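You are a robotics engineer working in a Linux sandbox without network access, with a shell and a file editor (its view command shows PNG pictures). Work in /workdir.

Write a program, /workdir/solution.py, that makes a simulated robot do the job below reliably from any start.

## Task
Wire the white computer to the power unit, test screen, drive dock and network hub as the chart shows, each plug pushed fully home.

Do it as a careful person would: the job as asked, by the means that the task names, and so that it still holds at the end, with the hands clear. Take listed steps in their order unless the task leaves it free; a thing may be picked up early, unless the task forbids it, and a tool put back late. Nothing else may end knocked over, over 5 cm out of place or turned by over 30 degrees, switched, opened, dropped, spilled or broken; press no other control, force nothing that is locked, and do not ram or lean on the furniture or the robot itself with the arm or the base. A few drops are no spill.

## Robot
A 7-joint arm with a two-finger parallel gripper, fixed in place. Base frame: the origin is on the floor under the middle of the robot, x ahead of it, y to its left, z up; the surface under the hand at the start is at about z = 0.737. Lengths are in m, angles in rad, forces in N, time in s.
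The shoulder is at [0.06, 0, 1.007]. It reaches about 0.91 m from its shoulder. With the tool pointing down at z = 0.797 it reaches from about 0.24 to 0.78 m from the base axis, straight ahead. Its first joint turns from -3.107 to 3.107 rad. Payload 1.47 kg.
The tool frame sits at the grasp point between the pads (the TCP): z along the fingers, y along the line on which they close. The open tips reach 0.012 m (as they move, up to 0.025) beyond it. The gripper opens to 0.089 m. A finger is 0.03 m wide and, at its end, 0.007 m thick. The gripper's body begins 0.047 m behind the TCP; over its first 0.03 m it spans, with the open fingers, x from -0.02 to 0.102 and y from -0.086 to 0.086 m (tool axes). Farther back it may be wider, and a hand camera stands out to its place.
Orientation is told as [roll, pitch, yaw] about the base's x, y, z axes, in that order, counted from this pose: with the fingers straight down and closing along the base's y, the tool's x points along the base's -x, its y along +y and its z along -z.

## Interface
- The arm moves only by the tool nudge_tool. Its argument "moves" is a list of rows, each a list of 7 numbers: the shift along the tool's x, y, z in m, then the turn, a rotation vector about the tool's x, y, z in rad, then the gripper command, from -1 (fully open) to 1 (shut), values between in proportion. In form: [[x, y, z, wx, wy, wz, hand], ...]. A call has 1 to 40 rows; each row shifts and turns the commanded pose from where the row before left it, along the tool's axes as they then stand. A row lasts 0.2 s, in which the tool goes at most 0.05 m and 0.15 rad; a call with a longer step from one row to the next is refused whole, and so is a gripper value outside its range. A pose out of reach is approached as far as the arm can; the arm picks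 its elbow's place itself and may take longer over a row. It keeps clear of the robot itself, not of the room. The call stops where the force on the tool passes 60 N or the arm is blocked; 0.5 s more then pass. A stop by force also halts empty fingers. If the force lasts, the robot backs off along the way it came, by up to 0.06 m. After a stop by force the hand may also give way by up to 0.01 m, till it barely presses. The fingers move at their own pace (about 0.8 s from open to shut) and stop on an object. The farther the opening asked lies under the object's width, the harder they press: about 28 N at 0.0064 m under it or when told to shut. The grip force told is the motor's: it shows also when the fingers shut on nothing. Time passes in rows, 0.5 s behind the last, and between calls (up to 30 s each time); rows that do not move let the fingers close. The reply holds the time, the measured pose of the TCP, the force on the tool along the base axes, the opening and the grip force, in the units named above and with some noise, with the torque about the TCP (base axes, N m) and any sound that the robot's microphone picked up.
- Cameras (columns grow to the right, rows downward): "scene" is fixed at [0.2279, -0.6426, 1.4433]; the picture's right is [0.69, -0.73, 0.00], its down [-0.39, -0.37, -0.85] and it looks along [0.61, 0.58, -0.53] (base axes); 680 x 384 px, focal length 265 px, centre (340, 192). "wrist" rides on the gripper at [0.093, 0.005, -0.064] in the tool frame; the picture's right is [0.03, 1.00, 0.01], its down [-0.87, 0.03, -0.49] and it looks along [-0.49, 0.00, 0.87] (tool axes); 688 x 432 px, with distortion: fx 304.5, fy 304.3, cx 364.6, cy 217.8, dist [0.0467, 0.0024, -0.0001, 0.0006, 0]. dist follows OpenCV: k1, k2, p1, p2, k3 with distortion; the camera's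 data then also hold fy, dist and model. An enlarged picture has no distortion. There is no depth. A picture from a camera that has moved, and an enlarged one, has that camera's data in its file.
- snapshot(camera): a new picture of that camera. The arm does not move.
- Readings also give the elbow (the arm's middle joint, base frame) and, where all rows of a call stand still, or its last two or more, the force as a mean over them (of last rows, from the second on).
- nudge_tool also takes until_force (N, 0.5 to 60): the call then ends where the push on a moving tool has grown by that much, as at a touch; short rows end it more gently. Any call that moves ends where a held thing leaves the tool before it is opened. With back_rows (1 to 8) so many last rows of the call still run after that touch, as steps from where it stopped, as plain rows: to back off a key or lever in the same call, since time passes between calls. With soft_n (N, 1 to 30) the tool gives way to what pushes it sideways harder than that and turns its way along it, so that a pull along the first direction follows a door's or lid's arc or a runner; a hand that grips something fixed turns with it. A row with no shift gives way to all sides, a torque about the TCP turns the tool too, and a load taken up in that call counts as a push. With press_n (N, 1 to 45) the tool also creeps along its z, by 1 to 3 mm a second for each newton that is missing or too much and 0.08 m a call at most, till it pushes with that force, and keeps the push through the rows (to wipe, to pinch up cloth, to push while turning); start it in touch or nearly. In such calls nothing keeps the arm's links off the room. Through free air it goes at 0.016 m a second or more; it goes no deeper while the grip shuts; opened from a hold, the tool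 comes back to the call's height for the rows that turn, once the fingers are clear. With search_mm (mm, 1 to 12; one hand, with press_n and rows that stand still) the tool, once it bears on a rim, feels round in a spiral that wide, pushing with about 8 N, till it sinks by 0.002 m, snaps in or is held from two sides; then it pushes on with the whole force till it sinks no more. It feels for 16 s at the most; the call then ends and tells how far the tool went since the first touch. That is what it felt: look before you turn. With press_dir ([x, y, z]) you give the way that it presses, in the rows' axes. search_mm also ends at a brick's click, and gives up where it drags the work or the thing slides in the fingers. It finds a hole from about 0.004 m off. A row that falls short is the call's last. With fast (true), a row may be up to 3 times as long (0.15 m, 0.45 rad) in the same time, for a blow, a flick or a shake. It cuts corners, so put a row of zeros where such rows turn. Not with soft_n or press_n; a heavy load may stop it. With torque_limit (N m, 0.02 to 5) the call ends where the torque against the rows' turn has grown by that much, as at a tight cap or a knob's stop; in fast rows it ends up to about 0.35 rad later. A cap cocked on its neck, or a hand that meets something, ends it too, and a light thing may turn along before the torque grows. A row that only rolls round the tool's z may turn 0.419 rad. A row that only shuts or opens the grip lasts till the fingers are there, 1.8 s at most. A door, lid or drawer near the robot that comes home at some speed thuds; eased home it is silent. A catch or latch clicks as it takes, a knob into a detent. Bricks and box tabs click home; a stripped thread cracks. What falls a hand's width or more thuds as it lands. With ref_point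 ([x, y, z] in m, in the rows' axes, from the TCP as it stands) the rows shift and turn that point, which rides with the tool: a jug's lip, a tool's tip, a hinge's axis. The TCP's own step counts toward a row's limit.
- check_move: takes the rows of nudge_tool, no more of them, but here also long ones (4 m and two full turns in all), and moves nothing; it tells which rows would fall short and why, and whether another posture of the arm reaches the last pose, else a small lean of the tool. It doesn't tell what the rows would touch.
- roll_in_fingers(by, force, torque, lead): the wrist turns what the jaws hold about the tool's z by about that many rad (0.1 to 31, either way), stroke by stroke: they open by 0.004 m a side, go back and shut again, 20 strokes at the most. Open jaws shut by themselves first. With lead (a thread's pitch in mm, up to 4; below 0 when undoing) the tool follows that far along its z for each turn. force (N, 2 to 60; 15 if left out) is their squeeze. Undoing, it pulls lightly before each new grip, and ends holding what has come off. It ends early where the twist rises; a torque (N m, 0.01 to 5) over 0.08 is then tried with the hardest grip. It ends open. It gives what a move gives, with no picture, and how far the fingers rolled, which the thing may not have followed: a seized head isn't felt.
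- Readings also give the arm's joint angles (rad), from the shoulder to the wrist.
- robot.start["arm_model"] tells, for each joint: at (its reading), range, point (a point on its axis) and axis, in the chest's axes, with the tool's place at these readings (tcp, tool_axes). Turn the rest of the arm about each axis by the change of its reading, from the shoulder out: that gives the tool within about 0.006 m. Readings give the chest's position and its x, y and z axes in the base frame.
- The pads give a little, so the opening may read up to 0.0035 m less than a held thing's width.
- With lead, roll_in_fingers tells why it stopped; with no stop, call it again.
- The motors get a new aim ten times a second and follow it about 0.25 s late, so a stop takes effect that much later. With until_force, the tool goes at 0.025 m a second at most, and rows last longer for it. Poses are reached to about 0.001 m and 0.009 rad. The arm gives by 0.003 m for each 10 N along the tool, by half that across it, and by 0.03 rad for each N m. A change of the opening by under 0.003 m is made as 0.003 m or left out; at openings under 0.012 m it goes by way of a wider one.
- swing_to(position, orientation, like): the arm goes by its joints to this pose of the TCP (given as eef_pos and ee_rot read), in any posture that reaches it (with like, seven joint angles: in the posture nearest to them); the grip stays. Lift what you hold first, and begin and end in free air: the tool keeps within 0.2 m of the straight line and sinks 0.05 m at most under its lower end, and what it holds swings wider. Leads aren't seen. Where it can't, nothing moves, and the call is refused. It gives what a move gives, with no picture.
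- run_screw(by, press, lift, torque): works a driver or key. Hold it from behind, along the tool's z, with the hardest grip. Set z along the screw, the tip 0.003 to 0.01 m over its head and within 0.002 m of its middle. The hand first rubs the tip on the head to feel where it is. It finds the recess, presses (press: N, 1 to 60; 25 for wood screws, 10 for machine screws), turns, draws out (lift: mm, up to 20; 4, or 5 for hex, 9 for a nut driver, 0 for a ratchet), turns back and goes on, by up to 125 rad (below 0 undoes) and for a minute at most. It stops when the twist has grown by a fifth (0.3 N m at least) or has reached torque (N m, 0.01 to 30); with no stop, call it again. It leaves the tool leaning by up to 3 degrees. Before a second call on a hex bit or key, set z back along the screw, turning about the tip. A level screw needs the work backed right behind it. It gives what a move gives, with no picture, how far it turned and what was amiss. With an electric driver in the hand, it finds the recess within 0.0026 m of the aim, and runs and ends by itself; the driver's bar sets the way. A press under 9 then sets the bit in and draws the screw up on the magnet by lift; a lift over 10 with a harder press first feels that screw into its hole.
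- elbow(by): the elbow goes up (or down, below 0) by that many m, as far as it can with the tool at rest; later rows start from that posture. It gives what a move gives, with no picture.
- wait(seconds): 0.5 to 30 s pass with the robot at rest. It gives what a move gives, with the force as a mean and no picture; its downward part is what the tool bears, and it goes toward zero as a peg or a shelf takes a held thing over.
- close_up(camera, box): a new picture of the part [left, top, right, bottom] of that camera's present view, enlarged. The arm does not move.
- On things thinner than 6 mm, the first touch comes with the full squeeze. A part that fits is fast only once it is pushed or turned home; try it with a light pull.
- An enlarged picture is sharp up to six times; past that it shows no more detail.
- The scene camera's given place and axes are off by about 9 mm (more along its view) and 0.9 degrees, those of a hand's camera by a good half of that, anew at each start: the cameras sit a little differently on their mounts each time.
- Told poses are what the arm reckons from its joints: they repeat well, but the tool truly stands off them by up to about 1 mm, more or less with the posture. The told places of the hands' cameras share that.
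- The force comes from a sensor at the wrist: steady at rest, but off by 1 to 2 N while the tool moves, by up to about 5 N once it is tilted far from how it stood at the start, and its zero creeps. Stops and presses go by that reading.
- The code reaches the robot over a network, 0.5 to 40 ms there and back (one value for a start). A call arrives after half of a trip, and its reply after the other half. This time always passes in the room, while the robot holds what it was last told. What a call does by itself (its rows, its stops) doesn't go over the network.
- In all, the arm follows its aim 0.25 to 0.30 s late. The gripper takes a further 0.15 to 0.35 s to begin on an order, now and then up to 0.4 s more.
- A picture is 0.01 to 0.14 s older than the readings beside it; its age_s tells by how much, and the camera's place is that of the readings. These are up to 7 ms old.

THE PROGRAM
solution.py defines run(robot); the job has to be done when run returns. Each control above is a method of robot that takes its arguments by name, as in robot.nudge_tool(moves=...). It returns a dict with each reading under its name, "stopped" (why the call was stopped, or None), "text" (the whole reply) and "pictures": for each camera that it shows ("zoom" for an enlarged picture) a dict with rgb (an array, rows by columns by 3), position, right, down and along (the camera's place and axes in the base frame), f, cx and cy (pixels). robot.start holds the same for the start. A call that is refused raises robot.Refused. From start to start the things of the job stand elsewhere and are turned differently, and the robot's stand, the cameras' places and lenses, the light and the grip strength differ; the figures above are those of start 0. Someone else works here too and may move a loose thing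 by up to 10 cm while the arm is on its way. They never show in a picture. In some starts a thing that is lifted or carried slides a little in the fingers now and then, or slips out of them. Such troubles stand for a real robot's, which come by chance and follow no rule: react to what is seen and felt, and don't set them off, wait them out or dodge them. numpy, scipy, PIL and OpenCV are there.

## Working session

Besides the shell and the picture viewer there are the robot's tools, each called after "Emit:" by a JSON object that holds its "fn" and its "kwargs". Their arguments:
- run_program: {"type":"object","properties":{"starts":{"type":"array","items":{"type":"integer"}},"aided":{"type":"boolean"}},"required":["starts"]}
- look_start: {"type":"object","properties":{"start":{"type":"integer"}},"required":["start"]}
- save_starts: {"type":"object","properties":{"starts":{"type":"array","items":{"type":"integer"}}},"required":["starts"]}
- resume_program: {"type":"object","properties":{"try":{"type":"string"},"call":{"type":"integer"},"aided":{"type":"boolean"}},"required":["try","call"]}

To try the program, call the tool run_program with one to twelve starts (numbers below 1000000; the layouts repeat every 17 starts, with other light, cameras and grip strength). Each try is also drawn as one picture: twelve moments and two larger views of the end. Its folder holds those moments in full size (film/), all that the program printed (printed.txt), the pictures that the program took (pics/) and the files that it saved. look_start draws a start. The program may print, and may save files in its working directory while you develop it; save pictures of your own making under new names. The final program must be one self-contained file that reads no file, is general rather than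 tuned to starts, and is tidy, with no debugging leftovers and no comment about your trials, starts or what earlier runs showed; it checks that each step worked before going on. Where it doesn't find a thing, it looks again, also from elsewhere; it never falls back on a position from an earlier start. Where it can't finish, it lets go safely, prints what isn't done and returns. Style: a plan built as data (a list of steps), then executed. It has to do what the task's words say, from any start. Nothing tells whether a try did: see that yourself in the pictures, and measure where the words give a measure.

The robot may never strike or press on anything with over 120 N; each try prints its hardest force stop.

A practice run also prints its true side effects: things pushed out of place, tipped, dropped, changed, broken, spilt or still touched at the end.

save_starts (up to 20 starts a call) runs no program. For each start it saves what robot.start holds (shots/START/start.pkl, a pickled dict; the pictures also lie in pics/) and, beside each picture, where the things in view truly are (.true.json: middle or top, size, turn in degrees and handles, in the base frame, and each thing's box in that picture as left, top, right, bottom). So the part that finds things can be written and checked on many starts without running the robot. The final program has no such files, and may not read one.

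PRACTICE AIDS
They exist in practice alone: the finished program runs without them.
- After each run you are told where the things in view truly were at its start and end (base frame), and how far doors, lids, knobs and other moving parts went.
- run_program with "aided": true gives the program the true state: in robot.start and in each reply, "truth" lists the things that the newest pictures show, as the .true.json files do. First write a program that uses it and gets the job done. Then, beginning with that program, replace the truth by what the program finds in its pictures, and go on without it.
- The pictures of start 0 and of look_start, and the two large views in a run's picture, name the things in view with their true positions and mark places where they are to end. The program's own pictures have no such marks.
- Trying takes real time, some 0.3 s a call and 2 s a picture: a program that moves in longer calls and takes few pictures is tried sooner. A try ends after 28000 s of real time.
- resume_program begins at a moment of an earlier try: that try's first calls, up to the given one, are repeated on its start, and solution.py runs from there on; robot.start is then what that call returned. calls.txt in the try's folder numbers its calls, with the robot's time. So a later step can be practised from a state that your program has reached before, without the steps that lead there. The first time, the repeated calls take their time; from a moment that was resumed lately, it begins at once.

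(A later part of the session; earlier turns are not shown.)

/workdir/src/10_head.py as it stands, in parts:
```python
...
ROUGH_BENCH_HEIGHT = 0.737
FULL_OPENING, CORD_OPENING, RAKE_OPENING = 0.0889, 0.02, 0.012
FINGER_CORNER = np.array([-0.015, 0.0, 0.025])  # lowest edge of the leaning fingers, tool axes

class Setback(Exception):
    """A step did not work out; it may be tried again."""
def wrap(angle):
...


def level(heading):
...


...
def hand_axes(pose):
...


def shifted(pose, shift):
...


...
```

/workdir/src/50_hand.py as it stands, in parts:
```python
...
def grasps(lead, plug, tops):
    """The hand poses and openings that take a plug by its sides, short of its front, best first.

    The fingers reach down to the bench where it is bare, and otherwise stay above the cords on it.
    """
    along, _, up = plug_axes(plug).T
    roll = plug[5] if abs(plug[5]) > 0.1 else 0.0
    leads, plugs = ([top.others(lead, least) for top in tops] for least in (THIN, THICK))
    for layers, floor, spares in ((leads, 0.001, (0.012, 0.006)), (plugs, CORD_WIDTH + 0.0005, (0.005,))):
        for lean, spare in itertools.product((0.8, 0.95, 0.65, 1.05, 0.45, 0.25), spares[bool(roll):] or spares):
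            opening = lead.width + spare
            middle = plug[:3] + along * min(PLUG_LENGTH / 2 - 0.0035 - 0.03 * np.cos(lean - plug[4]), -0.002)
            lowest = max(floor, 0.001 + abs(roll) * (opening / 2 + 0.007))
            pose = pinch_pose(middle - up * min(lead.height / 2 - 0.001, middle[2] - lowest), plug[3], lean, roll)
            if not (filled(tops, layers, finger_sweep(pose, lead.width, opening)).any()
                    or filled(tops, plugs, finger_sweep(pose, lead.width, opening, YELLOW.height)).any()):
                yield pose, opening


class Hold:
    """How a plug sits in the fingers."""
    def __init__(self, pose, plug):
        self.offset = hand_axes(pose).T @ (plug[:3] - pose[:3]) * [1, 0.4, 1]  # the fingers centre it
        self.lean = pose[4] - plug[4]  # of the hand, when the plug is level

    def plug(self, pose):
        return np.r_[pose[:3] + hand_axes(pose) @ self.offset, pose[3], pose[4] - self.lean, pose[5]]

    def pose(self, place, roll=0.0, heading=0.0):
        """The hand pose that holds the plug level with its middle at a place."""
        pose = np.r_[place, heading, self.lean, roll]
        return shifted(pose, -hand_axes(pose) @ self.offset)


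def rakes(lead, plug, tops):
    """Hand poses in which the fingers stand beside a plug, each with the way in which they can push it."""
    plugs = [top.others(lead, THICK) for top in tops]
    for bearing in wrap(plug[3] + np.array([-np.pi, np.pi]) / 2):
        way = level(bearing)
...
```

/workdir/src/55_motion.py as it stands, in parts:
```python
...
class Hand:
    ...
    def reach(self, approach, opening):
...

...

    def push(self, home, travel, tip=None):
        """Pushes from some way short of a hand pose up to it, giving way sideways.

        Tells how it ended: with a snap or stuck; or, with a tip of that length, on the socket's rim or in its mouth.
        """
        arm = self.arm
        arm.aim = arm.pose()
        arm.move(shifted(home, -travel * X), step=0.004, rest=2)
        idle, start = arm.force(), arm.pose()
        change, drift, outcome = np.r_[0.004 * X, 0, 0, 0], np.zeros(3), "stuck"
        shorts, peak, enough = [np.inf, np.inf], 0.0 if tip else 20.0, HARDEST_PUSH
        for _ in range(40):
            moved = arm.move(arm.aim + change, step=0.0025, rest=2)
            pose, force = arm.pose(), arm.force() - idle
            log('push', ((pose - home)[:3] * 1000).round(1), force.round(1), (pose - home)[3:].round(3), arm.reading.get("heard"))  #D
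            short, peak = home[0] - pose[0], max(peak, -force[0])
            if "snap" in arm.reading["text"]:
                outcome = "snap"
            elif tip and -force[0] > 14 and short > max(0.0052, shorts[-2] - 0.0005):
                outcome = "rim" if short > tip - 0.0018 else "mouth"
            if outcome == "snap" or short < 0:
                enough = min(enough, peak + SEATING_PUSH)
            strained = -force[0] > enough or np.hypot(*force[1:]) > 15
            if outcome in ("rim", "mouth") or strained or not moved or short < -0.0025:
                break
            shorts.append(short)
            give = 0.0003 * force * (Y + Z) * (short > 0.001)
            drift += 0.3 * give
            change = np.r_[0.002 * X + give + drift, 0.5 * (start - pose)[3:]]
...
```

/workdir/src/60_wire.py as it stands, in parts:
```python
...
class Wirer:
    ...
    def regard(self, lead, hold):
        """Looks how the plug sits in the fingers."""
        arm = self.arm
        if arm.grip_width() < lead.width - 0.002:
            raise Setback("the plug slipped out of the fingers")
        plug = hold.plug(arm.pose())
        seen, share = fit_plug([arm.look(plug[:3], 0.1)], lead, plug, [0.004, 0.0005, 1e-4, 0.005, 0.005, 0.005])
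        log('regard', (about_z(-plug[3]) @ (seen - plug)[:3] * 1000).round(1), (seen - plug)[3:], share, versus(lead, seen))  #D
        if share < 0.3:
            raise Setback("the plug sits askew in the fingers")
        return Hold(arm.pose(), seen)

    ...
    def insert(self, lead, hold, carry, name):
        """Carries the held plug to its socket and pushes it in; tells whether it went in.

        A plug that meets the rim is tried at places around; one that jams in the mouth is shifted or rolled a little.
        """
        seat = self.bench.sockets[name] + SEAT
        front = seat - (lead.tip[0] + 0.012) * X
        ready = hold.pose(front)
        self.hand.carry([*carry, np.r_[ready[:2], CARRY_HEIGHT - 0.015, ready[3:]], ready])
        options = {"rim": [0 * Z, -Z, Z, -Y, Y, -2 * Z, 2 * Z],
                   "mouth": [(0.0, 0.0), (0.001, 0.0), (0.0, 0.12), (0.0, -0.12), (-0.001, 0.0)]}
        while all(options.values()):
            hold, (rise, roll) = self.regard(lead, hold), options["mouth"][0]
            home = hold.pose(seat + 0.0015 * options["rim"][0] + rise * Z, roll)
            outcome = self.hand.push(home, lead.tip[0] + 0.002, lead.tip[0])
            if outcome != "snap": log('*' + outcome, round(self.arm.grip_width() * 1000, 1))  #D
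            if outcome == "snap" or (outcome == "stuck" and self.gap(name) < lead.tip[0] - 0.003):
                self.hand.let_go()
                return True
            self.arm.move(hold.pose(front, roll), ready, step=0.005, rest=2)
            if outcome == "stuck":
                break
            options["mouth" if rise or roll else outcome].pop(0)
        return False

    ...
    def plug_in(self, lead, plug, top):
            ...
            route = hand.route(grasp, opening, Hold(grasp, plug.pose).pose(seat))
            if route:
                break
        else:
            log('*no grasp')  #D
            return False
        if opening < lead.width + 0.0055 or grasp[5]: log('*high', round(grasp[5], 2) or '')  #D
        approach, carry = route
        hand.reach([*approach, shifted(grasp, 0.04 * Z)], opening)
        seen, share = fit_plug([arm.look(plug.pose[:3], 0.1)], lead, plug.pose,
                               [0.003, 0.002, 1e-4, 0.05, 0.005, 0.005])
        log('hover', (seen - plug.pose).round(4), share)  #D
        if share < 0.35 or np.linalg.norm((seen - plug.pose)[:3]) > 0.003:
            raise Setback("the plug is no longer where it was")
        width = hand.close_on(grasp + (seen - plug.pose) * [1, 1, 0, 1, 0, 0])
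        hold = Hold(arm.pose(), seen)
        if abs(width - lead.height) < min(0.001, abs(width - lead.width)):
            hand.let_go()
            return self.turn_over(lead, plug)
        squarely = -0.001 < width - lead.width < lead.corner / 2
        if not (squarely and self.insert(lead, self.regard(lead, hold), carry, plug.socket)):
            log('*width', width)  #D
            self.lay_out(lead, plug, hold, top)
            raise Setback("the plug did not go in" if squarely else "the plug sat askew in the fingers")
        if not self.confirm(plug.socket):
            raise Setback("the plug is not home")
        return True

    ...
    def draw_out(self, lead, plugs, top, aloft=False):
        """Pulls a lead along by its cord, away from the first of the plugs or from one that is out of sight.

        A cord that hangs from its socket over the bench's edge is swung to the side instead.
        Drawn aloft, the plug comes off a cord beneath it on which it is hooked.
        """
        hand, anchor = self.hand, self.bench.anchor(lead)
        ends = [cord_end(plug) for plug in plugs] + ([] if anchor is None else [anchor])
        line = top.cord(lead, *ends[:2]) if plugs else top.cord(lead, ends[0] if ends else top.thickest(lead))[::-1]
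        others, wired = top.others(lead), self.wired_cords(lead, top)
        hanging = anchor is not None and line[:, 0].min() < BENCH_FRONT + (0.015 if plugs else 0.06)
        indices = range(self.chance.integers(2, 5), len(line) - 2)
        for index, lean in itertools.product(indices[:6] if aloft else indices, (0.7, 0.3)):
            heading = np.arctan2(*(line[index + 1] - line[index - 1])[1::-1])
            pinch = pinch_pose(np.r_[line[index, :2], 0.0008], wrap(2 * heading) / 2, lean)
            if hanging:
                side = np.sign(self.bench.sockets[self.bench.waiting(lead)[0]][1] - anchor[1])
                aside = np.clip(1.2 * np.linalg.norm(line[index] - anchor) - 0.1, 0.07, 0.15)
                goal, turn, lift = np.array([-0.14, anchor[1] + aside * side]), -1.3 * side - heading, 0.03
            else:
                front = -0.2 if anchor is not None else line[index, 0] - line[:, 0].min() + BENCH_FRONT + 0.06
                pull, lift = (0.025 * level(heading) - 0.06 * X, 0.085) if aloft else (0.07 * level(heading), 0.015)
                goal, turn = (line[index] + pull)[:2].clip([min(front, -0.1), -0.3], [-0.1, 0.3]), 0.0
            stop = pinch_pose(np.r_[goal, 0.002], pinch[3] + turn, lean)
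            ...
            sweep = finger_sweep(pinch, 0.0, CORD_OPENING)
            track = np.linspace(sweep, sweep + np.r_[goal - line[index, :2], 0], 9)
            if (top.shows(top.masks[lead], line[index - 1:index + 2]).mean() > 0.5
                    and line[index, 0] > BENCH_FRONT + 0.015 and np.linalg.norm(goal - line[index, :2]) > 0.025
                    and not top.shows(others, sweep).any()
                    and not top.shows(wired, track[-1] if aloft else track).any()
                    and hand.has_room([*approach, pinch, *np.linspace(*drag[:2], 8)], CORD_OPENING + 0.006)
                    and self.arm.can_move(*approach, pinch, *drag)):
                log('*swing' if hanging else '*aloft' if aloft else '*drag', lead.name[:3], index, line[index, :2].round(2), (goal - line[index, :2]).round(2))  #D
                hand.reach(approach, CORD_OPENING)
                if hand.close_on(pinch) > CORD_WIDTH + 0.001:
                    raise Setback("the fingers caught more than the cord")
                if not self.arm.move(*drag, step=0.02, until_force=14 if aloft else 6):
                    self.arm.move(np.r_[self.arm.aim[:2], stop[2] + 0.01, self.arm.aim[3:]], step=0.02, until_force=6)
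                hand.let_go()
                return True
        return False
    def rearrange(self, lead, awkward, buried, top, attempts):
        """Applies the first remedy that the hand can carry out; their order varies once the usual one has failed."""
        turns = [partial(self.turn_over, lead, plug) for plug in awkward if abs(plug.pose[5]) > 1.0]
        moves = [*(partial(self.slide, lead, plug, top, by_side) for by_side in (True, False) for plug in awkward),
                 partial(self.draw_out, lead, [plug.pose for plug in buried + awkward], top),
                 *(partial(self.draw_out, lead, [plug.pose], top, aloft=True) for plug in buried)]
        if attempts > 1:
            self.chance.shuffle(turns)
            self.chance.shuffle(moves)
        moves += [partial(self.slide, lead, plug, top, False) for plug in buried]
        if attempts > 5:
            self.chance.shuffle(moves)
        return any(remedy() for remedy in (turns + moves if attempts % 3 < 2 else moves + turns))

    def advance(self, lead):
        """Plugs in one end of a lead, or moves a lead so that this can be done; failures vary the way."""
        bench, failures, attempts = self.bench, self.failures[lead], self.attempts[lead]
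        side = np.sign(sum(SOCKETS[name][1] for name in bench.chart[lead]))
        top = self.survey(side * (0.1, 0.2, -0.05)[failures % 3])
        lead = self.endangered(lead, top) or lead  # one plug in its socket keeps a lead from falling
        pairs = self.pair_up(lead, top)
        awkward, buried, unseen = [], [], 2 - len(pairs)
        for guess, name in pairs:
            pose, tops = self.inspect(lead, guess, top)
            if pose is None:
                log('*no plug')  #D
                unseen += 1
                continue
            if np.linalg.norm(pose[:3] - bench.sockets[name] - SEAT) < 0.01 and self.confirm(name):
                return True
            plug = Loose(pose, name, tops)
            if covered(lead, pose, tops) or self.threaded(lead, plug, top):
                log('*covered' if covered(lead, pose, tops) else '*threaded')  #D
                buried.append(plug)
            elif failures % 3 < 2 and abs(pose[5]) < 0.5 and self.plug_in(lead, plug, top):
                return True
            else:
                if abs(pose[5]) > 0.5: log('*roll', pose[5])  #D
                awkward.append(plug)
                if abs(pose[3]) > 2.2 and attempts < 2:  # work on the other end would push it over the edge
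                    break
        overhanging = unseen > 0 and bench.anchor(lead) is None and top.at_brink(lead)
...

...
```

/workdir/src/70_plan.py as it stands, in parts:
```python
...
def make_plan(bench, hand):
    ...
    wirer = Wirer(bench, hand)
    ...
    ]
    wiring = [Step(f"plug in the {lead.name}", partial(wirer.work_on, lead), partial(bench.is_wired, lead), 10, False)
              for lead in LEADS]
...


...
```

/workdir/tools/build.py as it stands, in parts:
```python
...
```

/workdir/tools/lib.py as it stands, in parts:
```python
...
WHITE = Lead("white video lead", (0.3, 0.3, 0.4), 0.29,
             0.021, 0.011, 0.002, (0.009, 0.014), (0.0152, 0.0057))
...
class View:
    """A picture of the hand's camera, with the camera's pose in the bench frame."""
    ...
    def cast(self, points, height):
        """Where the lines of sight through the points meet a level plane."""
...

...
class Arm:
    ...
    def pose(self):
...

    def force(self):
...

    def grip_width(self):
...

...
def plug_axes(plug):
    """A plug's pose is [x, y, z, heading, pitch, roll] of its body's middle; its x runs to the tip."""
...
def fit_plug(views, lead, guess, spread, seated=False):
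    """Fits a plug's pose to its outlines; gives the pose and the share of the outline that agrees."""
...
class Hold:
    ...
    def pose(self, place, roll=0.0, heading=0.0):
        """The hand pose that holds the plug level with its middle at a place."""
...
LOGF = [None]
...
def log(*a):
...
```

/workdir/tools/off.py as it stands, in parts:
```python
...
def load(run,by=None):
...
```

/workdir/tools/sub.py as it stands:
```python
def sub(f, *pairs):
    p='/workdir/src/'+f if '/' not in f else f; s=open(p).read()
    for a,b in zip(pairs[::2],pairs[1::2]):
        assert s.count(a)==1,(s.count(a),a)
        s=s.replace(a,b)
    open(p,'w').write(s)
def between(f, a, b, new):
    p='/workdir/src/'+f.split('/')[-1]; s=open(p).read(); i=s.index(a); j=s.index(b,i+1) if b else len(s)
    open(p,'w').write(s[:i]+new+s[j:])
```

View /workdir/view/m.png

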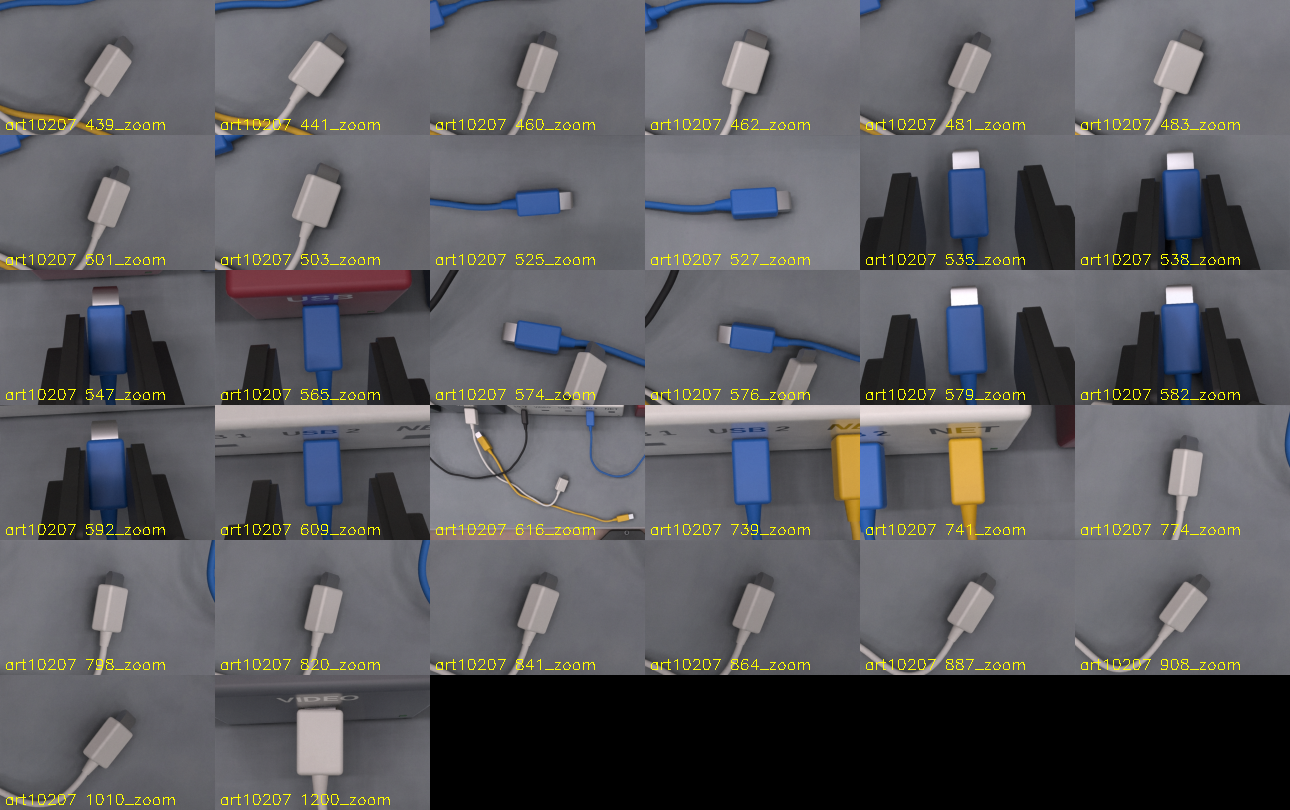

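```bash
cd /workdir && tools/py - <<'E'
from off import *
print([(v.d['call'],len(v.d['plugged'])) for v in load('runs/049_start10207','survey')][::2])
from sub import *
sub('src/60_wire.py','elif failures % 3 < 2 and abs(pose[5]) < 0.5 and','elif failures % 3 < 2 and abs(pose[5]) < 1.0 and')
E
python3 - <<'E'
import pickle
vs=pickle.load(open('/workdir/runs/049_start10207/views.pkl','rb'))
c=[v['call'] for v in vs if v['by']=='survey' and len(v['plugged'])==3][0]; open('/tmp/c','w').write(str(c))
E
python3 tools/resume.py runs/049_start10207 $(cat /tmp/c) "S['plugged']={'power 19 V','computer 19 V','screen VIDEO'}; DEV['tries']=2" "plan=plan[:4]"
```

```text
[(28, 0), (74, 1), (120, 2), (168, 3), (213, 4), (257, 5), (275, 5), (317, 6), (359, 7), (426, 8)]
1560 lines
```

Emit:
{"fn": "resume_program", "kwargs": {"try": "048_start10207", "call": 330, "aided": true}}

```text
start 10207: the program ran to its end; ended at 530 s after 54 calls; force stops 1, the hardest at 64 N; side effects: none; picture: runs/050_start10207/film.png
truly, at the start (base frame, m): black lead middle [0.463, 0.375, 0.75]; black plug middle [0.453, 0.181, 0.753], turned 168.0 degrees; yellow lead middle [0.556, 0.205, 0.752]; yellow plug middle [0.623, 0.384, 0.753], turned -5.0 degrees; yellow plug middle [0.432, 0.06, 0.753], turned 142.0 degrees; white lead middle [0.549, 0.33, 0.75]; white plug middle [0.494, 0.485, 0.752], turned 20.0 degrees; white plug middle [0.606, 0.176, 0.752], turned -160.0 degrees; blue lead middle [0.593, 0.136, 0.75]; blue plug middle [0.586, 0.295, 0.753], turned -2.0 degrees; blue plug middle [0.611, -0.022, 0.752], turned -173.0 degrees
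truly, at the end (base frame, m): black lead middle [0.533, 0.424, 0.766]; black plug middle [0.613, 0.54, 0.782], turned -84.0 degrees; black plug middle [0.634, 0.314, 0.783], turned -85.0 degrees; yellow lead middle [0.488, 0.239, 0.753]; yellow plug middle [0.594, 0.402, 0.754], turned -40.0 degrees; yellow plug middle [0.427, 0.056, 0.753], turned -178.0 degrees; white lead middle [0.551, 0.342, 0.767]; white plug middle [0.623, 0.421, 0.783], turned -86.0 degrees; white plug middle [0.637, 0.27, 0.783], turned -84.0 degrees; blue lead middle [0.58, 0.161, 0.75]; blue plug middle [0.539, 0.315, 0.752], turned 17.0 degrees; blue plug middle [0.607, 0.005, 0.752], turned -173.0 degrees
4 plugged
```

```bash
cd /workdir && sed -n 305,335p runs/048_start10207/calls.txt | awk '{printf "%s:%s ",$1,substr($4,1,2)}'; echo; R=$(ls -d runs/050*); tools/lg $R 0 200 | grep -v push | cut -c1-150
```

```text
305:cl 306:nu 307:cl 308:nu 309:cl 310:ch 311:nu 312:cl 313:nu 314:nu 315:cl 316:nu 317:nu 318:nu 319:nu 320:nu 321:nu 322:cl 323:nu 324:nu 325:nu 326:nu 327:nu 328:nu 329:nu 330:nu 331:nu 332:nu 333:cl 334:nu 335:nu 
7 loose [(1.19, ([-.016, .045, .]))]
11 inspect [-.0191 .0401 .0055 -.0043 .0001 .] .2332 -.0 TRUE[-1.4 8. 30.1] 0 89
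11 inspect [-.0208 .0474 .0332 -.0058 -.0157 .0331] .5641 .0002 TRUE[.2 .8 2.4] 0 89
11 inspect [-.0228 .0457 .0119 -.0082 -.0381 1.5313] .3281 .0001 TRUE[2.2 2.5 23.7] 0 89
11 inspect [-.0208 .0484 .0362 -.0078 -.0228 -.046] .99 .0001 TRUE[.2 -.2 -.5] 0 89
15 fit_roll [-.0208 .0484 .0363 -.0081 -.0245 -.0301] .689 .0 TRUE[.2 -.3 -.6] 0 89
15 fit_roll [-.0208 .0484 .0362 -.0081 -.0235 -.0646] .6897 .0001 TRUE[.2 -.3 -.6] 0 89
15 fit_roll [-.0208 .0484 .0363 -.0077 -.023 -.0359] .6897 .0001 TRUE[.2 -.3 -.6] 0 89
15 fit_roll [-.0206 .0477 .0382 -.0091 -.0299 .5895] .5539 .0002 TRUE[. .4 -2.6] 0 89
15 fit_roll [-.0208 .0484 .0362 -.0082 -.0261 -.0729] .6859 .0001 TRUE[.2 -.2 -.6] 0 89
15 fit_roll [-.0195 .0505 .042 -.0148 -.0699 1.9074] .4542 .0009 TRUE[-1. -2.3 -6.4] 1 89
16 gap computer VIDEO [. . .] .0 .0 TRUE[-5.6 .2 -.4] -0 89
16 *LOST computer VIDEO inf
19 hover [-.0001 -.0002 -. -.0005 -. .] 1.0
22 regard [.1 .3 .] [-.0009 .0007 -.0001] .766 TRUE[.2 -1.1 -.6] 0 89
29 regard [-.2 .1 .] [-.001 .0007 -.0001] .7979 TRUE[-.1 -1.1 -.7] 0 90
48 gap computer VIDEO [.4 .1 -.] .0082 1.0 TRUE[.4 -.4 -.4] 1 90
48 SEATED computer VIDEO [-.4
```

```bash
cd /workdir && cat > tools/pmap.py <<'E'
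import sys,glob,os
run=sys.argv[1]
pics=sorted(int(os.path.basename(f).split('_')[0]) for f in glob.glob(run+'/pics/*.png'))[2:]
calls=[int(l.split()[0]) for l in open(run+'/calls.txt') if 'close_up' in l or 'snapshot' in l]
print(len(pics),len(calls),{p:c for p,c in zip(pics,calls) if str(p) in sys.argv[2:]})
E
python3 tools/pmap.py runs/048_start10207 144 176 341 364 376 386 397 406 436
```

```text
282 282 {144: 120, 176: 148, 341: 300, 364: 322, 376: 333, 386: 343, 397: 353, 406: 362, 436: 390}
```

Emit:
{"fn": "resume_program", "kwargs": {"try": "048_start10207", "call": 299, "aided": true}}

```text
start 10207: the program ran to its end; ended at 500 s after 61 calls; force stops 1, the hardest at 64 N; side effects: none; picture: runs/051_start10207/film.png
truly, at the start (base frame, m): black lead middle [0.463, 0.375, 0.75]; black plug middle [0.453, 0.181, 0.753], turned 168.0 degrees; yellow lead middle [0.556, 0.205, 0.752]; yellow plug middle [0.623, 0.384, 0.753], turned -5.0 degrees; yellow plug middle [0.432, 0.06, 0.753], turned 142.0 degrees; white lead middle [0.549, 0.33, 0.75]; white plug middle [0.494, 0.485, 0.752], turned 20.0 degrees; white plug middle [0.606, 0.176, 0.752], turned -160.0 degrees; blue lead middle [0.593, 0.136, 0.75]; blue plug middle [0.586, 0.295, 0.753], turned -2.0 degrees; blue plug middle [0.611, -0.022, 0.752], turned -173.0 degrees
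truly, at the end (base frame, m): black lead middle [0.534, 0.424, 0.765]; black plug middle [0.613, 0.54, 0.782], turned -84.0 degrees; black plug middle [0.634, 0.314, 0.783], turned -85.0 degrees; yellow lead middle [0.487, 0.239, 0.751]; yellow plug middle [0.593, 0.401, 0.753], turned -42.0 degrees; yellow plug middle [0.427, 0.056, 0.753], turned -178.0 degrees; white lead middle [0.552, 0.343, 0.767]; white plug middle [0.623, 0.421, 0.783], turned -86.0 degrees; white plug middle [0.637, 0.27, 0.784], turned -85.0 degrees; blue lead middle [0.581, 0.162, 0.75]; blue plug middle [0.546, 0.317, 0.752], turned 14.0 degrees; blue plug middle [0.607, 0.005, 0.752], turned -173.0 degrees
4 plugged
```

```bash
cd /workdir && R=$(ls -d runs/051*); tools/lg $R 0 75 | cut -c1-120
```

```text
6 loose [(1.08, ([-.125, -.011, -.654]))]
10 inspect [-.124 -.0082 .0055 -.6195 -.0004 .] .5969 .0001 TRUE[.8 -1.7 3.1] 0 90
10 inspect [-.1245 -.0089 .0088 -.62 -.0024 -.2361] .9572 -.0 TRUE[.8 -.8 -.1] 0 90
14 fit_roll [-.1246 -.009 .0091 -.6198 -.005 -.2923] .8504 .0 TRUE[.8 -.7 -.5] 0 90
14 fit_roll [-.1246 -.009 .0094 -.6199 -.0003 .475] 1.0 .0001 TRUE[.9 -.6 -.8] 0 90
14 fit_roll [-.1246 -.009 .0091 -.6196 -.0046 -.294] .8534 .0 TRUE[.8 -.7 -.5] 0 90
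14 fit_roll [-.1246 -.009 .0094 -.6198 -. .4755] 1.0 .0001 TRUE[.9 -.6 -.8] 0 90
14 fit_roll [-.1246 -.009 .0092 -.6194 -.0045 -.2978] .8556 .0 TRUE[.8 -.7 -.5] 0 90
14 fit_roll [-.1256 -.0105 .0137 -.6213 .0028 .9931] .8907 -.0001 TRUE[.8 1.2 -5.] 0 90
15 *high .48
17 hover [-.0002 -.0001 -. -.0002 -.0001 .0001] .4947
20 regard [.1 .2 .] [-.0039 -.0016 -.0003] .6915 TRUE[.9 -.6 -.7] -1 90
27 regard [.5 -.2 .] [-.0036 .0003 -.0001] .7872 TRUE[.1 -.2 .5] -0 91
29 push [-7.7 .3 -.2] [-2.5 -.6 .7] [.004 .001 .001]
30 push [-7. .5 -.3] [-5.3 -1.5 1.7] [.005 . -.]
31 push [-6.4 .2 -.1] [-6.1 -1.1 .6] [.005 -.004 -.]
32 push [-6.1 .3 -.] [-8.8 -1.2 1.6] [-. -.006 -.]
33 push [-5. . .1] [-10.8 -1.4 .9] [.005 -.004 -.]
34 push [-4.8 -.1 .3] [-12.5 -.9 .4] [.006 -.008 .001]
35 push [-3.4 -.3 .2] [-13.4 -.3 .4] [.005 -.004 .002]
36 push [-3.3 -.3 .2] [-17.1 -1.4 .8] [.006 -.004 .003]
37 push [-3.3 -.2 .2] [-19.2 -. -.4] [.002 -.002 .006]
38 push [-3.2 -.2 .3] [-22.3 -.8 -.4] [.007 -.004 .001]
39 push [-1.5 -.2 .5] [-23.7 -.5 -.1] [.009 -.004 .004]
40 push [-1.5 -.2 .4] [-25.8 -.3 .4] [.008 -.003 .003]
41 push [-1.2 -. .5] [-28.2 .2 -.1] [.001 -.003 .004]
42 push [-.9 -. .7] [-29.4 .8 -1.1] [.002 -.007 .006]
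43 push [-1. -.1 .7] [-33.3 .3 -.1] [.005 -.006 .005]
44 push [-.9 -. .8] [-35.8 .4 -.3] [.003 -.002 .003]
45 push [-1. -.2 .8] [-37.1 .7 .1] [.005 -.006 .004]
46 push [.7 -.4 1.5] [-38.4 .6 1.6] [.008 .004 .005] snap
47 push [.7 -.3 1.4] [-39.2 .5 1.8] [.009 .005 .002]
48 push [1. -.2 1.4] [-39.4 1.8 2.4] [.005 -.004 -.002]
49 push [1.1 -.1 1.3] [-41.6 .9 5.] [.007 -.008 -.005]
50 push [1. -.1 1.1] [-42.4 1.4 5.9] [.008 -.004 -.006]
54 gap computer VIDEO [.1 .3 -.] -.0058 1.0 TRUE[.4 -.4 .6] -0 87
54 SEATED computer VIDEO [-.1
```

```bash
cd /workdir && tools/py - <<'E'
from sub import *
sub('src/50_hand.py',
'''    along, _, up = plug_axes(plug).T
    roll = plug[5] if abs(plug[5]) > 0.1 else 0.0
''',
'''    roll = 0.6 * plug[5] if abs(plug[5]) > 0.1 else 0.0  # the closing fingers take out the rest
    along, _, up = plug_axes(np.r_[plug[:5], roll]).T
''')
sub('src/60_wire.py',"""        hold = Hold(arm.pose(), seen)
        if abs""","""        hold = Hold(arm.pose(), seen)
        log('closed', width)  #D
        if abs""")
E
python3 tools/resume.py runs/049_start10207 $(cat /tmp/c) "S['plugged']={'power 19 V','computer 19 V','screen VIDEO'}; DEV['tries']=2" "plan=plan[:4]"; python3 tools/pmap.py runs/048_start10207 457 478 498 838 884
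```

```text
1561 lines
282 282 {457: 410, 478: 430, 498: 449, 838: 778, 884: 823}
```

Emit:
{"fn": "resume_program", "kwargs": {"try": "048_start10207", "call": 389, "aided": true}}

```text
start 10207: the program ran to its end; ended at 722 s after 129 calls; force stops 0; side effects: none; picture: runs/052_start10207/film.png
truly, at the start (base frame, m): black lead middle [0.463, 0.375, 0.75]; black plug middle [0.453, 0.181, 0.753], turned 168.0 degrees; yellow lead middle [0.556, 0.205, 0.752]; yellow plug middle [0.623, 0.384, 0.753], turned -5.0 degrees; yellow plug middle [0.432, 0.06, 0.753], turned 142.0 degrees; white lead middle [0.549, 0.33, 0.75]; white plug middle [0.494, 0.485, 0.752], turned 20.0 degrees; white plug middle [0.606, 0.176, 0.752], turned -160.0 degrees; blue lead middle [0.593, 0.136, 0.75]; blue plug middle [0.586, 0.295, 0.753], turned -2.0 degrees; blue plug middle [0.611, -0.022, 0.752], turned -173.0 degrees
truly, at the end (base frame, m): black lead middle [0.534, 0.424, 0.765]; black plug middle [0.613, 0.54, 0.782], turned -84.0 degrees; black plug middle [0.634, 0.314, 0.783], turned -85.0 degrees; yellow lead middle [0.476, 0.255, 0.751]; yellow plug middle [0.571, 0.422, 0.754], turned -40.0 degrees; yellow plug middle [0.427, 0.068, 0.753], turned -176.0 degrees; white lead middle [0.512, 0.337, 0.758]; white plug middle [0.623, 0.421, 0.783], turned -85.0 degrees; white plug middle [0.508, 0.212, 0.758], turned -122.0 degrees; blue lead middle [0.581, 0.161, 0.75]; blue plug middle [0.541, 0.316, 0.752], turned 20.0 degrees; blue plug middle [0.607, 0.004, 0.752], turned -173.0 degrees
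3 plugged
```

```bash
cd /workdir && R=$(ls -d runs/052*); tools/lg $R 11 75 | sed -E 's/(push [^]]*\][^]]*\]) \[[^]]*\]/\1/' | cut -c1-100
```

```text
14 fit_roll [-.1443 .0003 .0119 -.6275 -.1044 .5894] .9727 -.0001 TRUE[.1 -.5 -.2] -5 84
14 fit_roll [-.1443 .0003 .0119 -.6276 -.1041 .5907] .9754 -.0001 TRUE[.1 -.5 -.3] -5 84
14 fit_roll [-.1444 .0003 .0113 -.6303 -.1088 -.2356] .551 -.0002 TRUE[.2 -.5 .3] -5 84
14 fit_roll [-.1443 .0003 .0119 -.6276 -.1043 .5909] .9754 -.0001 TRUE[.1 -.5 -.3] -5 84
14 fit_roll [-.1443 .0004 .0134 -.6277 -.0986 -.2269] .4064 -.0002 TRUE[.2 -.6 -1.8] -5 84
14 fit_roll [-.1413 .003 .0212 -.6251 -.0996 1.7641] .603 -.0001 TRUE[-.8 -4.4 -9.6] -5 84
15 *high .35
17 hover [-. -.0004 -. -.0007 -.0034 -.0007] .9798
19 SETBACK white video lead the fingers closed on nothing
27 loose [(1.07, ([-.156, -.031, -.916]))]
31 inspect [-.1568 -.0273 .0055 -.9841 -.0004 .] .5699 .0004 TRUE[.7 -2.3 5.1] 0 90
31 inspect [-.1576 -.028 .0093 -.9853 .0072 -.0292] .7527 .0001 TRUE[.6 -1.2 1.4] 0 90
31 inspect [-.1589 -.0304 .0164 -.9723 -.0433 1.1229] .7143 .0007 TRUE[-.7 1.2 -5.8] -0 90
31 inspect [-.1576 -.0281 .0093 -.9854 .0084 -.0302] .7527 .0001 TRUE[.6 -1.2 1.3] 0 90
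31 inspect [-.1576 -.028 .0092 -.9853 .0093 -.0163] .754 .0002 TRUE[.6 -1.2 1.5] 0 90
31 inspect [-.1576 -.028 .0092 -.9853 .0076 -.0199] .754 .0002 TRUE[.6 -1.2 1.4] 0 90
35 fit_roll [-.1578 -.0283 .0105 -.9855 .0055 -.1243] .6579 .0 TRUE[.5 -.9 .1] 0 90
35 fit_roll [-.1578 -.0282 .0102 -.9854 .001 .6659] 1.0 .0001 TRUE[.6 -.9 .4] 0 90
35 fit_roll [-.1578 -.0283 .0106 -.9854 .0028 -.1287] .6562 .0 TRUE[.5 -.9 .1] 0 90
35 fit_roll [-.1578 -.0282 .0102 -.9855 .0007 .6672] 1.0 .0001 TRUE[.6 -.9 .4] 0 90
35 fit_roll [-.1578 -.0283 .0105 -.985 .0011 -.13] .6483 .0 TRUE[.5 -.9 .1] 0 90
35 fit_roll [-.1588 -.0304 .0162 -.9734 -.0425 1.1338] .4429 .0007 TRUE[-.7 1.1 -5.5] -0 90
36 *high .4
38 hover [.0003 .0007 -. -.0025 .0003 -.0002] .5106
40 closed .0219
41 regard [.9 .8 .] [.0004 .0006 -.] .7312 TRUE[-.1 -.6 .6] 1 89
50 regard [-.5 .3 -.] [.0008 .0004 .0001] .8065 TRUE[-.2 -.1 .2] 1 89
52 push [-8.2 -.4 -.2] [-1. -.3 -.1]
53 push [-7.4 -.4 -.3] [-5.7 -.7 1.6]
54 push [-7.3 -.4 -.1] [-8.4 -.8 1.4]
55 push [-7.4 -.2 -.3] [-11.8 -.7 1.1]
56 push [-7.3 -.3 -.2] [-16.5 -1.3 2.9]
57 *rim 21.9
59 regard [.2 .7 -.] [.0014 .0004 .] .7634 TRUE[.6 -.9 .7] 1 89
61 push [-8.1 -.2 -.1] [-1.7 -.1 .5]
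62 push [-7.8 -.2 .1] [-3.9 -.2 -.2]
63 push [-7.5 -.2 -.] [-9.4 -.9 2.9]
64 push [-7.4 -.4 -.] [-12.7 -1.2 1.7]
65 push [-7.3 -.5 .2] [-15.8 -.6 1.5]
66 *rim 21.9
68 regard [-.2 .6 .] [.0015 .0005 -.0001] .7204 TRUE[.2 -.2 1.3] 1 91
70 push [-8.9 -.3 -.5] [-3.1 -.1 -.2]
71 push [-8.7 . -.6] [-8. -1. .8]
72 push [-8.9 -. -1.3] [-10.3 -.8 1.2]
73 push [-8.8 .4 -1.6] [-16.2 -1.3 2.5]
74 *rim 21.9
```

```bash
cd /workdir && tools/py - <<'E'
from off import *
lib.LOGF[0]=False
ref=[v for v in load('runs/049_start10207','regard')][4]
def V(n):
    f=glob.glob(f'runs/048_start10207/pics/{n}_*.png')[0]
    return View(dict(json.load(open(f[:-3]+'json')),rgb=cv2.imread(f)[:,:,::-1]),np.zeros((6,7)),ref.d['frame'],np.r_[ref.d['errors'][:6],np.zeros(7)])
a=V(166)
ray=a.axes@np.r_[(a.rgb.shape[1]*.49-a.picture['cx'])/a.picture['f'],(a.rgb.shape[0]*.51-a.picture['cy'])/a.picture['f'],1]
p=a.cast(a.place+ray,0.0055); h=np.arctan2(a.axes[0,0],-a.axes[1,0])
g,s=fit_plug([a],WHITE,np.r_[p,h,0,0],[0.004,0.003,1e-4,0.1,0.005,0.005]); print(g,s)
for n in (176,):
    b=V(n); R=b.axes@a.axes.T; q=b.place+R@(g[:3]-a.place); e=Rotation.from_matrix(R@plug_axes(g)).as_euler('ZYX')*[1,-1,1]
    g2=np.r_[q,e]; print(g2)
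    for sp in ([0.004,0.0005,1e-4,0.005,0.005,0.005],[0.004,0.001,0.002,0.1,0.15,0.1]):
        r,s=fit_plug([b],WHITE,g2,sp); print(n,r-g2,s)
        r,s=fit_plug([b],WHITE,r,sp); print(n,r-g2,s)
E
grep ' regard' runs/03[5-9]_*/log.txt runs/04*/log.txt | sed 's/TRUE.*//' | awk '$NF<0.58' | sed -E 's/runs.//; s/_start/:/; s/.log.txt//; s/ +/ /g; s/\] \[[^]]*\] 0/] 0/' | tr '\n' ';'
```

```text
[-0.0529 -0.044   0.0055 -1.291  -0.0003  0.0001] 0.8210526315789474
[-0.0364  0.0484  0.0364  0.0166 -0.0052 -0.0055]
176 [-0.0046  0.0003 -0.      0.0043 -0.      0.    ] 0.4583333333333333
176 [-0.0038  0.0003 -0.      0.0077 -0.0003 -0.0001] 0.4375
176 [-0.0032  0.0006 -0.0036  0.0924 -0.0495  0.0259] 0.9175257731958762
176 [-0.0029  0.0005 -0.004   0.0966 -0.2186  0.0087] 0.8936170212765957
035:5101:[205 277.7] regard [ 0.8 -0.3 0. ] 0.5208 ;035:5101:[215 290.1] regard [-0. -0.3 0. ] 0.5521 ;035:5105:[184 247.5] regard [-0.1 0.1 0. ] 0.5054 ;035:5106:[133 183.0] regard [-0.3 -0.5 0. ] 0.5652 ;036:5107:[201 578.9] regard [-4.4 0.6 -0. ] 0.5714 ;037:5107:[447 1394.8] regard [-6.8 0.8 -0. ] 0.3958 ;040:5110:[236 331.8] regard [ 0.6 -0.9 -0. ] 0.5106 ;040:5110:[245 344.4] regard [-0.1 -0.5 -0. ] 0.4787 ;040:5110:[256 358.1] regard [-0.2 -0.8 -0. ] 0.5213 ;040:5110:[267 371.5] regard [-0.3 -0.4 -0. ] 0.5745 ;041:6801:[176 242.8] regard [-0.1 0. -0. ] 0.5631 ;041:6811:[123 166.5] regard [-0. -0.2 0. ] 0.5312 ;047:8505:[124 169.5] regard [-0.1 0.9 0. ] 0.5253 ;047:8509:[181 275.4] regard [-0.2 -0. 0. ] 0.4301 ;047:8509:[190 288.5] regard [0.2 0.1 0. ] 0.4516 ;
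```

```bash
cd /workdir && python3 - <<'E'
import glob,re
for d in sorted(glob.glob('runs/0[2-4]*_start*')):
    try: L=open(d+'/log.txt').read().splitlines()
    except: continue
    for i,l in enumerate(L):
        m=re.search(r'^\[(\d+) .* regard \[([^\]]*)\] \[[^\]]*\] (\S+)( TRUE.*)?',l)
        if m and abs(float(m[2].split()[0]))>1.8:
            nxt=next((re.search(r'\*\w+|snap|SETBACK.*|regard',x)[0] for x in L[i+1:] if re.search(r'\*\w+|snap|SETBACK|regard',x)),'')
            prev=next((re.search(r'\*\w+|hover|regard',x)[0] for x in L[i-1::-1] if re.search(r'\*\w+|\] hover|regard',x)),'')
            print(d[5:].replace('_start',':'),m[1],m[2].split()[0],m[3][:4],re.sub(' +',' ',m[4] or ''),prev,'>',nxt[-14:],end=' | ')
print()
for d in sorted(glob.glob('runs/0[2-4]*_start*')):
    try: L=open(d+'/log.txt').read().splitlines()
    except: continue
    for i,l in enumerate(L):
        if '*stuck' in l:
            p=[x for x in L[:i] if '] push' in x][-1]; g=[x for x in L[i:] if '] gap' in x][:2]
            print(d[5:].replace('_start',':'),re.sub(' +',' ',' '.join(re.findall(r'\[[^\]]*\]',p)[1:3])),[re.search(r'gap \S+ (\S+).*?\[ *(\S+).*\] \S+ (\S{,4})',x.split('TRUE')[0]).groups() for x in g])
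E
```

```text
020:12 81 -4.3 0.88  TRUE[ 0. -0.1 0.2] -2 89 hover > regard | 025:21 383 -6. 0.48  TRUE[-2.9 -1.2 0.2] 4 79 hover > regard | 025:21 392 -3.7 0.76  TRUE[ 0.9 -0.6 -0.2] 3 92 regard > *mouth | 035:5109 77 -3.5 0.97  hover > regard | 036:5107 201 -4.4 0.57  TRUE[0.9 0.1 1.8] 5 97 hover > regard | 037:5107 447 -6.8 0.39  TRUE[-12.3 -0.8 -0.2] 0 86 hover > ost on the way | 047:8500 280 -4.5 0.89  hover > regard | 049:10203 245 5.4 0.93  hover > regard | 
029:3416 [ 2.9 -0.1 2.6] [-6.4 -0.3 1.9] [('USB', '0.', '0.69'), ('USB', '0.', '0.0')]
035:5101 [-3.3 -2.4 1.1] [-45.4 -0.6 1.8] [('VIDEO', '-4.8', '0.40'), ('VIDEO', '0.6', '1.0')]
035:5111 [3.4 0.1 1.7] [-14.6 0.4 -1.2] [('USB', '-1.7', '1.0'), ('USB', '-1.2', '1.0')]
040:5120 [ 2.6 -1. 3.9] [-24.7 3.3 -2.3] [('19', '-3.9', '0.90'), ('19', '-3.4', '1.0')]
041:6807 [ 4.3 -0.8 11.5] [-15.7 0.9 5.1] [('NET', '-8.9', '0.95'), ('NET', '2.3', '0.08')]
049:10203 [ 7.2 -3.9 11.4] [-1.5 0.5 0.3] [('VIDEO', '-1.4', '0.39'), ('VIDEO', '-0.6', '1.0')]
```

```bash
cd /workdir; grep -n 'roll = \|< 1.0 and\|closed' src/50_hand.py src/60_wire.py | cut -c1-140; tools/lg runs/049_start10203 364 402 | grep 'rub\|slide' | cut -c1-80 | head -24; YR=-0.25,0.25 tools/py tools/tops.py 3 400 runs/049_start10203:358,385,460,585,730,775
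```

```text
src/50_hand.py:47:    return abs(plug[5]) < 1.0 and any((top.shows(top.masks[other], face) > 0.5).sum() > 12
src/50_hand.py:56:    roll = 0.6 * plug[5] if abs(plug[5]) > 0.1 else 0.0  # the closing fingers take out the rest
src/60_wire.py:176:        log('closed', width)  #D
src/60_wire.py:320:            elif failures % 3 < 2 and abs(pose[5]) < 1.0 and self.plug_in(lead, plug, top):
366 *slide blu [-.03 -.25 -1.71] [-.08 .05] [. .7]
369 rub [-.5 -. 2.5] .001
370 rub [-.8 -1.6 5.4] .0016
371 rub [-.6 .2 .2] .001
372 rub [-.2 -.2 .2] .0026
373 rub [. .1 .3] .0041
391 *slide blu [-.03 -.26 -1.67] [-.08 .05] [. .7]
394 rub [-.8 .3 2.9] .001
395 rub [-.5 -1.1 5.5] .0015
396 rub [-.4 .3 .3] .0008
397 rub [-.4 -. .2] .0023
398 rub [-.5 . .3] .0038
```

View /workdir/view/m.png

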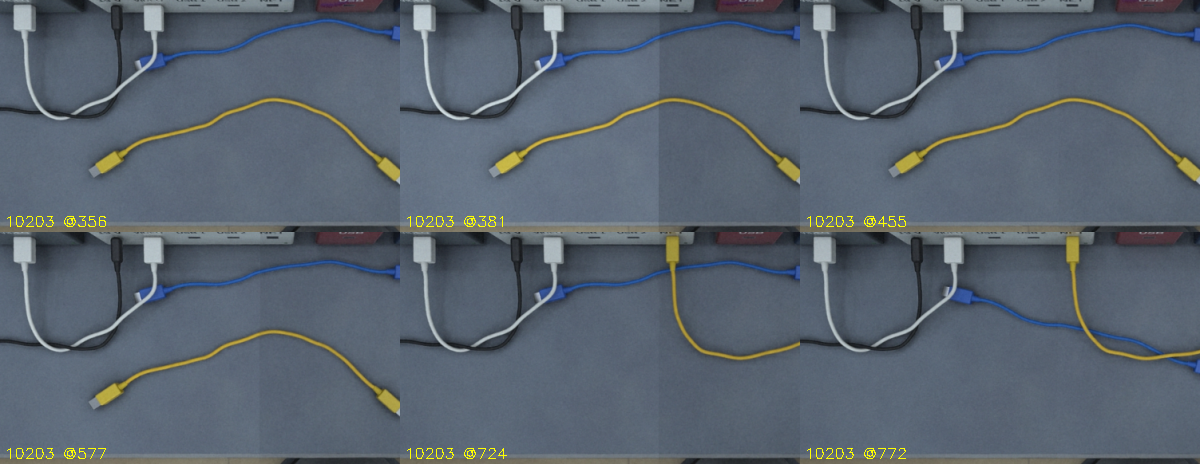

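```bash
cd /workdir && grep -h 'mv carry' runs/04[017]_*/log.txt | sed -E 's/.* w ([0-9.]+) q.*/\1/' | sort -n | uniq -c | awk '$1>15{printf "%s:%s ",$2*1000,$1}'; echo; tools/py - <<'E'
from sub import *
sub('src/10_head.py',
'''FULL_OPENING, CORD_OPENING, RAKE_OPENING = 0.0889, 0.02, 0.012
''',
'''FULL_OPENING, CORD_OPENING, RAKE_OPENING, PAD_GIVE = 0.0889, 0.02, 0.012, 0.0003
ON_ITS_SIDE = 0.8  # the roll beyond which a plug has to be tipped over before it is taken up
''')
sub('src/50_hand.py',
'''    roll = 0.6 * plug[5] if abs(plug[5]) > 0.1 else 0.0  # the closing fingers take out the rest
''',
'''    roll = plug[5].clip(-0.35, 0.35) if abs(plug[5]) > 0.1 else 0.0
''',
'''        self.lean = pose[4] - plug[4]  # of the hand, when the plug is level

    def plug(self, pose):
        return np.r_[pose[:3] + hand_axes(pose) @ self.offset, pose[3], pose[4] - self.lean, pose[5]]
''',
'''        self.lean = pose[4] - plug[4]  # of the hand, when the plug is level
        self.twist = plug[5] - pose[5]  # of a plug that is held by its edges

    def gauge(self, lead, width):
        """Notes from the fingers' width whether they have righted the plug; tells whether that width fits."""
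        twists = np.array([0.0, self.twist])
        core = np.array([lead.width, lead.height]) - 2 * lead.corner
        excess = width + PAD_GIVE - 2 * lead.corner - core @ [np.cos(twists), abs(np.sin(twists))]
        best = abs(excess).argmin()
        self.twist = twists[best]
        return -0.001 < excess[best] < lead.corner / 2 + PAD_GIVE

    def plug(self, pose):
        return np.r_[pose[:3] + hand_axes(pose) @ self.offset, pose[3], pose[4] - self.lean, pose[5] + self.twist]
''',
'''        pose = np.r_[place, heading, self.lean, roll]
''',
'''        pose = np.r_[place, heading, self.lean, roll - self.twist]
''')
sub('src/55_motion.py',
'''    def push(self, home, travel, tip=None):
''',
'''    def push(self, home, travel, tip=None, firmly=False):
''',
'''            elif tip and -force[0] > 14 and short > max(0.0052, shorts[-2] - 0.0005):
                outcome = "rim" if short > tip - 0.0018 else "mouth"
''',
'''            elif tip and short > max(0.0052, shorts[-2] - 0.0005):
                entered = short < tip - 0.0018
                if -force[0] > (22 if entered and firmly else 14):
                    outcome = "mouth" if entered else "rim"
''')
sub('src/60_wire.py',
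'''        if arm.grip_width() < lead.width - 0.002:
            raise Setback("the plug slipped out of the fingers")
''',
'''        if not hold.gauge(lead, arm.grip_width()):
            raise Setback("the plug slipped in the fingers")
''',
'''        if share < 0.3:
            raise Setback("the plug sits askew''',
'''        if share < (0.6 if np.linalg.norm((seen - plug)[:3]) > 0.0025 else 0.3):
            raise Setback("the plug sits askew''',
'''            outcome = self.hand.push(home, lead.tip[0] + 0.002, lead.tip[0])
''',
'''            outcome = self.hand.push(home, lead.tip[0] + 0.002, lead.tip[0], firmly=bool(rise or roll))
''',
'''        hand.reach([*approach, shifted(grasp, 0.04 * Z)], opening)
        seen''',
'''        hand.reach([*approach, shifted(grasp, 0.04 * (Z - np.tan(grasp[5]) * level(grasp[3] + np.pi / 2)))], opening)
        seen''',
'''        squarely = -0.001 < width - lead.width < lead.corner / 2
''',
'''        squarely = hold.gauge(lead, width)
        if abs(hold.twist) > 0.03: log('*twist', round(hold.twist, 2))  #D
''',
'''if abs(plug.pose[5]) > 1.0]''','''if abs(plug.pose[5]) > ON_ITS_SIDE]''',
'''abs(pose[5]) < 1.0 and self.plug_in''','''abs(pose[5]) < ON_ITS_SIDE and self.plug_in''',
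'''        Drawn aloft, the plug comes off a cord beneath it on which it is hooked.
''',
'''        Drawn aloft, the plug comes off a cord beneath it on which it is hooked.
        Close to the units, the hand only has room if it takes the cord at a slant.
''',
'''        for index, lean in itertools.product(indices[:6] if aloft else indices, (0.7, 0.3)):
''',
'''        for slant, index, lean in itertools.product((0.0, 0.4), indices[:6] if aloft else indices, (0.7, 0.3)):
''',
'''wrap(2 * heading) / 2, lean)
            if hanging''','''(1 - slant) * wrap(2 * heading) / 2, lean)
            if hanging''',
'''lead.name[:3], index, line''','''lead.name[:3], index, slant or '', line''')
sub('src/70_plan.py','lead), 10, False)','lead), 14, False)')
E
python3 tools/resume.py runs/049_start10207 $(cat /tmp/c) "S['plugged']={'power 19 V','computer 19 V','screen VIDEO'}; DEV['tries']=2" "plan=plan[:4]"
```

```text
11.9:37 12:284 12.1:110 12.2:80 14.7:51 14.8:124 14.9:24 15.1:96 15.2:142 15.3:34 15.4:31 16.6:19 16.7:58 16.8:158 17.1:34 17.2:129 17.3:81 20.7:71 20.8:181 20.9:76 21.1:54 21.2:92 21.3:36 
1576 lines
```

Emit:
{"fn": "resume_program", "kwargs": {"try": "048_start10207", "call": 389, "aided": true}}

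```text
start 10207: the program ran to its end; ended at 619 s after 51 calls; force stops 0; side effects: none; picture: runs/053_start10207/film.png
truly, at the start (base frame, m): black lead middle [0.463, 0.375, 0.75]; black plug middle [0.453, 0.181, 0.753], turned 168.0 degrees; yellow lead middle [0.556, 0.205, 0.752]; yellow plug middle [0.623, 0.384, 0.753], turned -5.0 degrees; yellow plug middle [0.432, 0.06, 0.753], turned 142.0 degrees; white lead middle [0.549, 0.33, 0.75]; white plug middle [0.494, 0.485, 0.752], turned 20.0 degrees; white plug middle [0.606, 0.176, 0.752], turned -160.0 degrees; blue lead middle [0.593, 0.136, 0.75]; blue plug middle [0.586, 0.295, 0.753], turned -2.0 degrees; blue plug middle [0.611, -0.022, 0.752], turned -173.0 degrees
truly, at the end (base frame, m): black lead middle [0.534, 0.424, 0.765]; black plug middle [0.613, 0.54, 0.782], turned -84.0 degrees; black plug middle [0.634, 0.314, 0.783], turned -85.0 degrees; yellow lead middle [0.482, 0.244, 0.751]; yellow plug middle [0.587, 0.408, 0.754], turned -39.0 degrees; yellow plug middle [0.427, 0.061, 0.753], turned -174.0 degrees; white lead middle [0.518, 0.323, 0.758]; white plug middle [0.623, 0.421, 0.783], turned -84.0 degrees; white plug middle [0.507, 0.191, 0.758], turned -129.0 degrees; blue lead middle [0.581, 0.161, 0.75]; blue plug middle [0.538, 0.315, 0.752], turned 20.0 degrees; blue plug middle [0.607, 0.004, 0.752], turned -173.0 degrees
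3 plugged
```

Emit:
{"fn": "resume_program", "kwargs": {"try": "048_start10207", "call": 429, "aided": true}}

```text
start 10207: the program ran to its end; ended at 831 s after 160 calls; force stops 0; side effects: none; picture: runs/054_start10207/film.png
truly, at the start (base frame, m): black lead middle [0.463, 0.375, 0.75]; black plug middle [0.453, 0.181, 0.753], turned 168.0 degrees; yellow lead middle [0.556, 0.205, 0.752]; yellow plug middle [0.623, 0.384, 0.753], turned -5.0 degrees; yellow plug middle [0.432, 0.06, 0.753], turned 142.0 degrees; white lead middle [0.549, 0.33, 0.75]; white plug middle [0.494, 0.485, 0.752], turned 20.0 degrees; white plug middle [0.606, 0.176, 0.752], turned -160.0 degrees; blue lead middle [0.593, 0.136, 0.75]; blue plug middle [0.586, 0.295, 0.753], turned -2.0 degrees; blue plug middle [0.611, -0.022, 0.752], turned -173.0 degrees
truly, at the end (base frame, m): black lead middle [0.533, 0.424, 0.766]; black plug middle [0.613, 0.54, 0.782], turned -84.0 degrees; black plug middle [0.634, 0.314, 0.783], turned -85.0 degrees; yellow lead middle [0.467, 0.271, 0.751]; yellow plug middle [0.57, 0.433, 0.754], turned -41.0 degrees; yellow plug middle [0.425, 0.085, 0.753], turned -167.0 degrees; white lead middle [0.552, 0.344, 0.765]; white plug middle [0.623, 0.422, 0.782], turned -89.0 degrees; white plug middle [0.637, 0.27, 0.782], turned -85.0 degrees; blue lead middle [0.581, 0.162, 0.75]; blue plug middle [0.544, 0.317, 0.752], turned 17.0 degrees; blue plug middle [0.607, 0.004, 0.752], turned -173.0 degrees
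4 plugged
```

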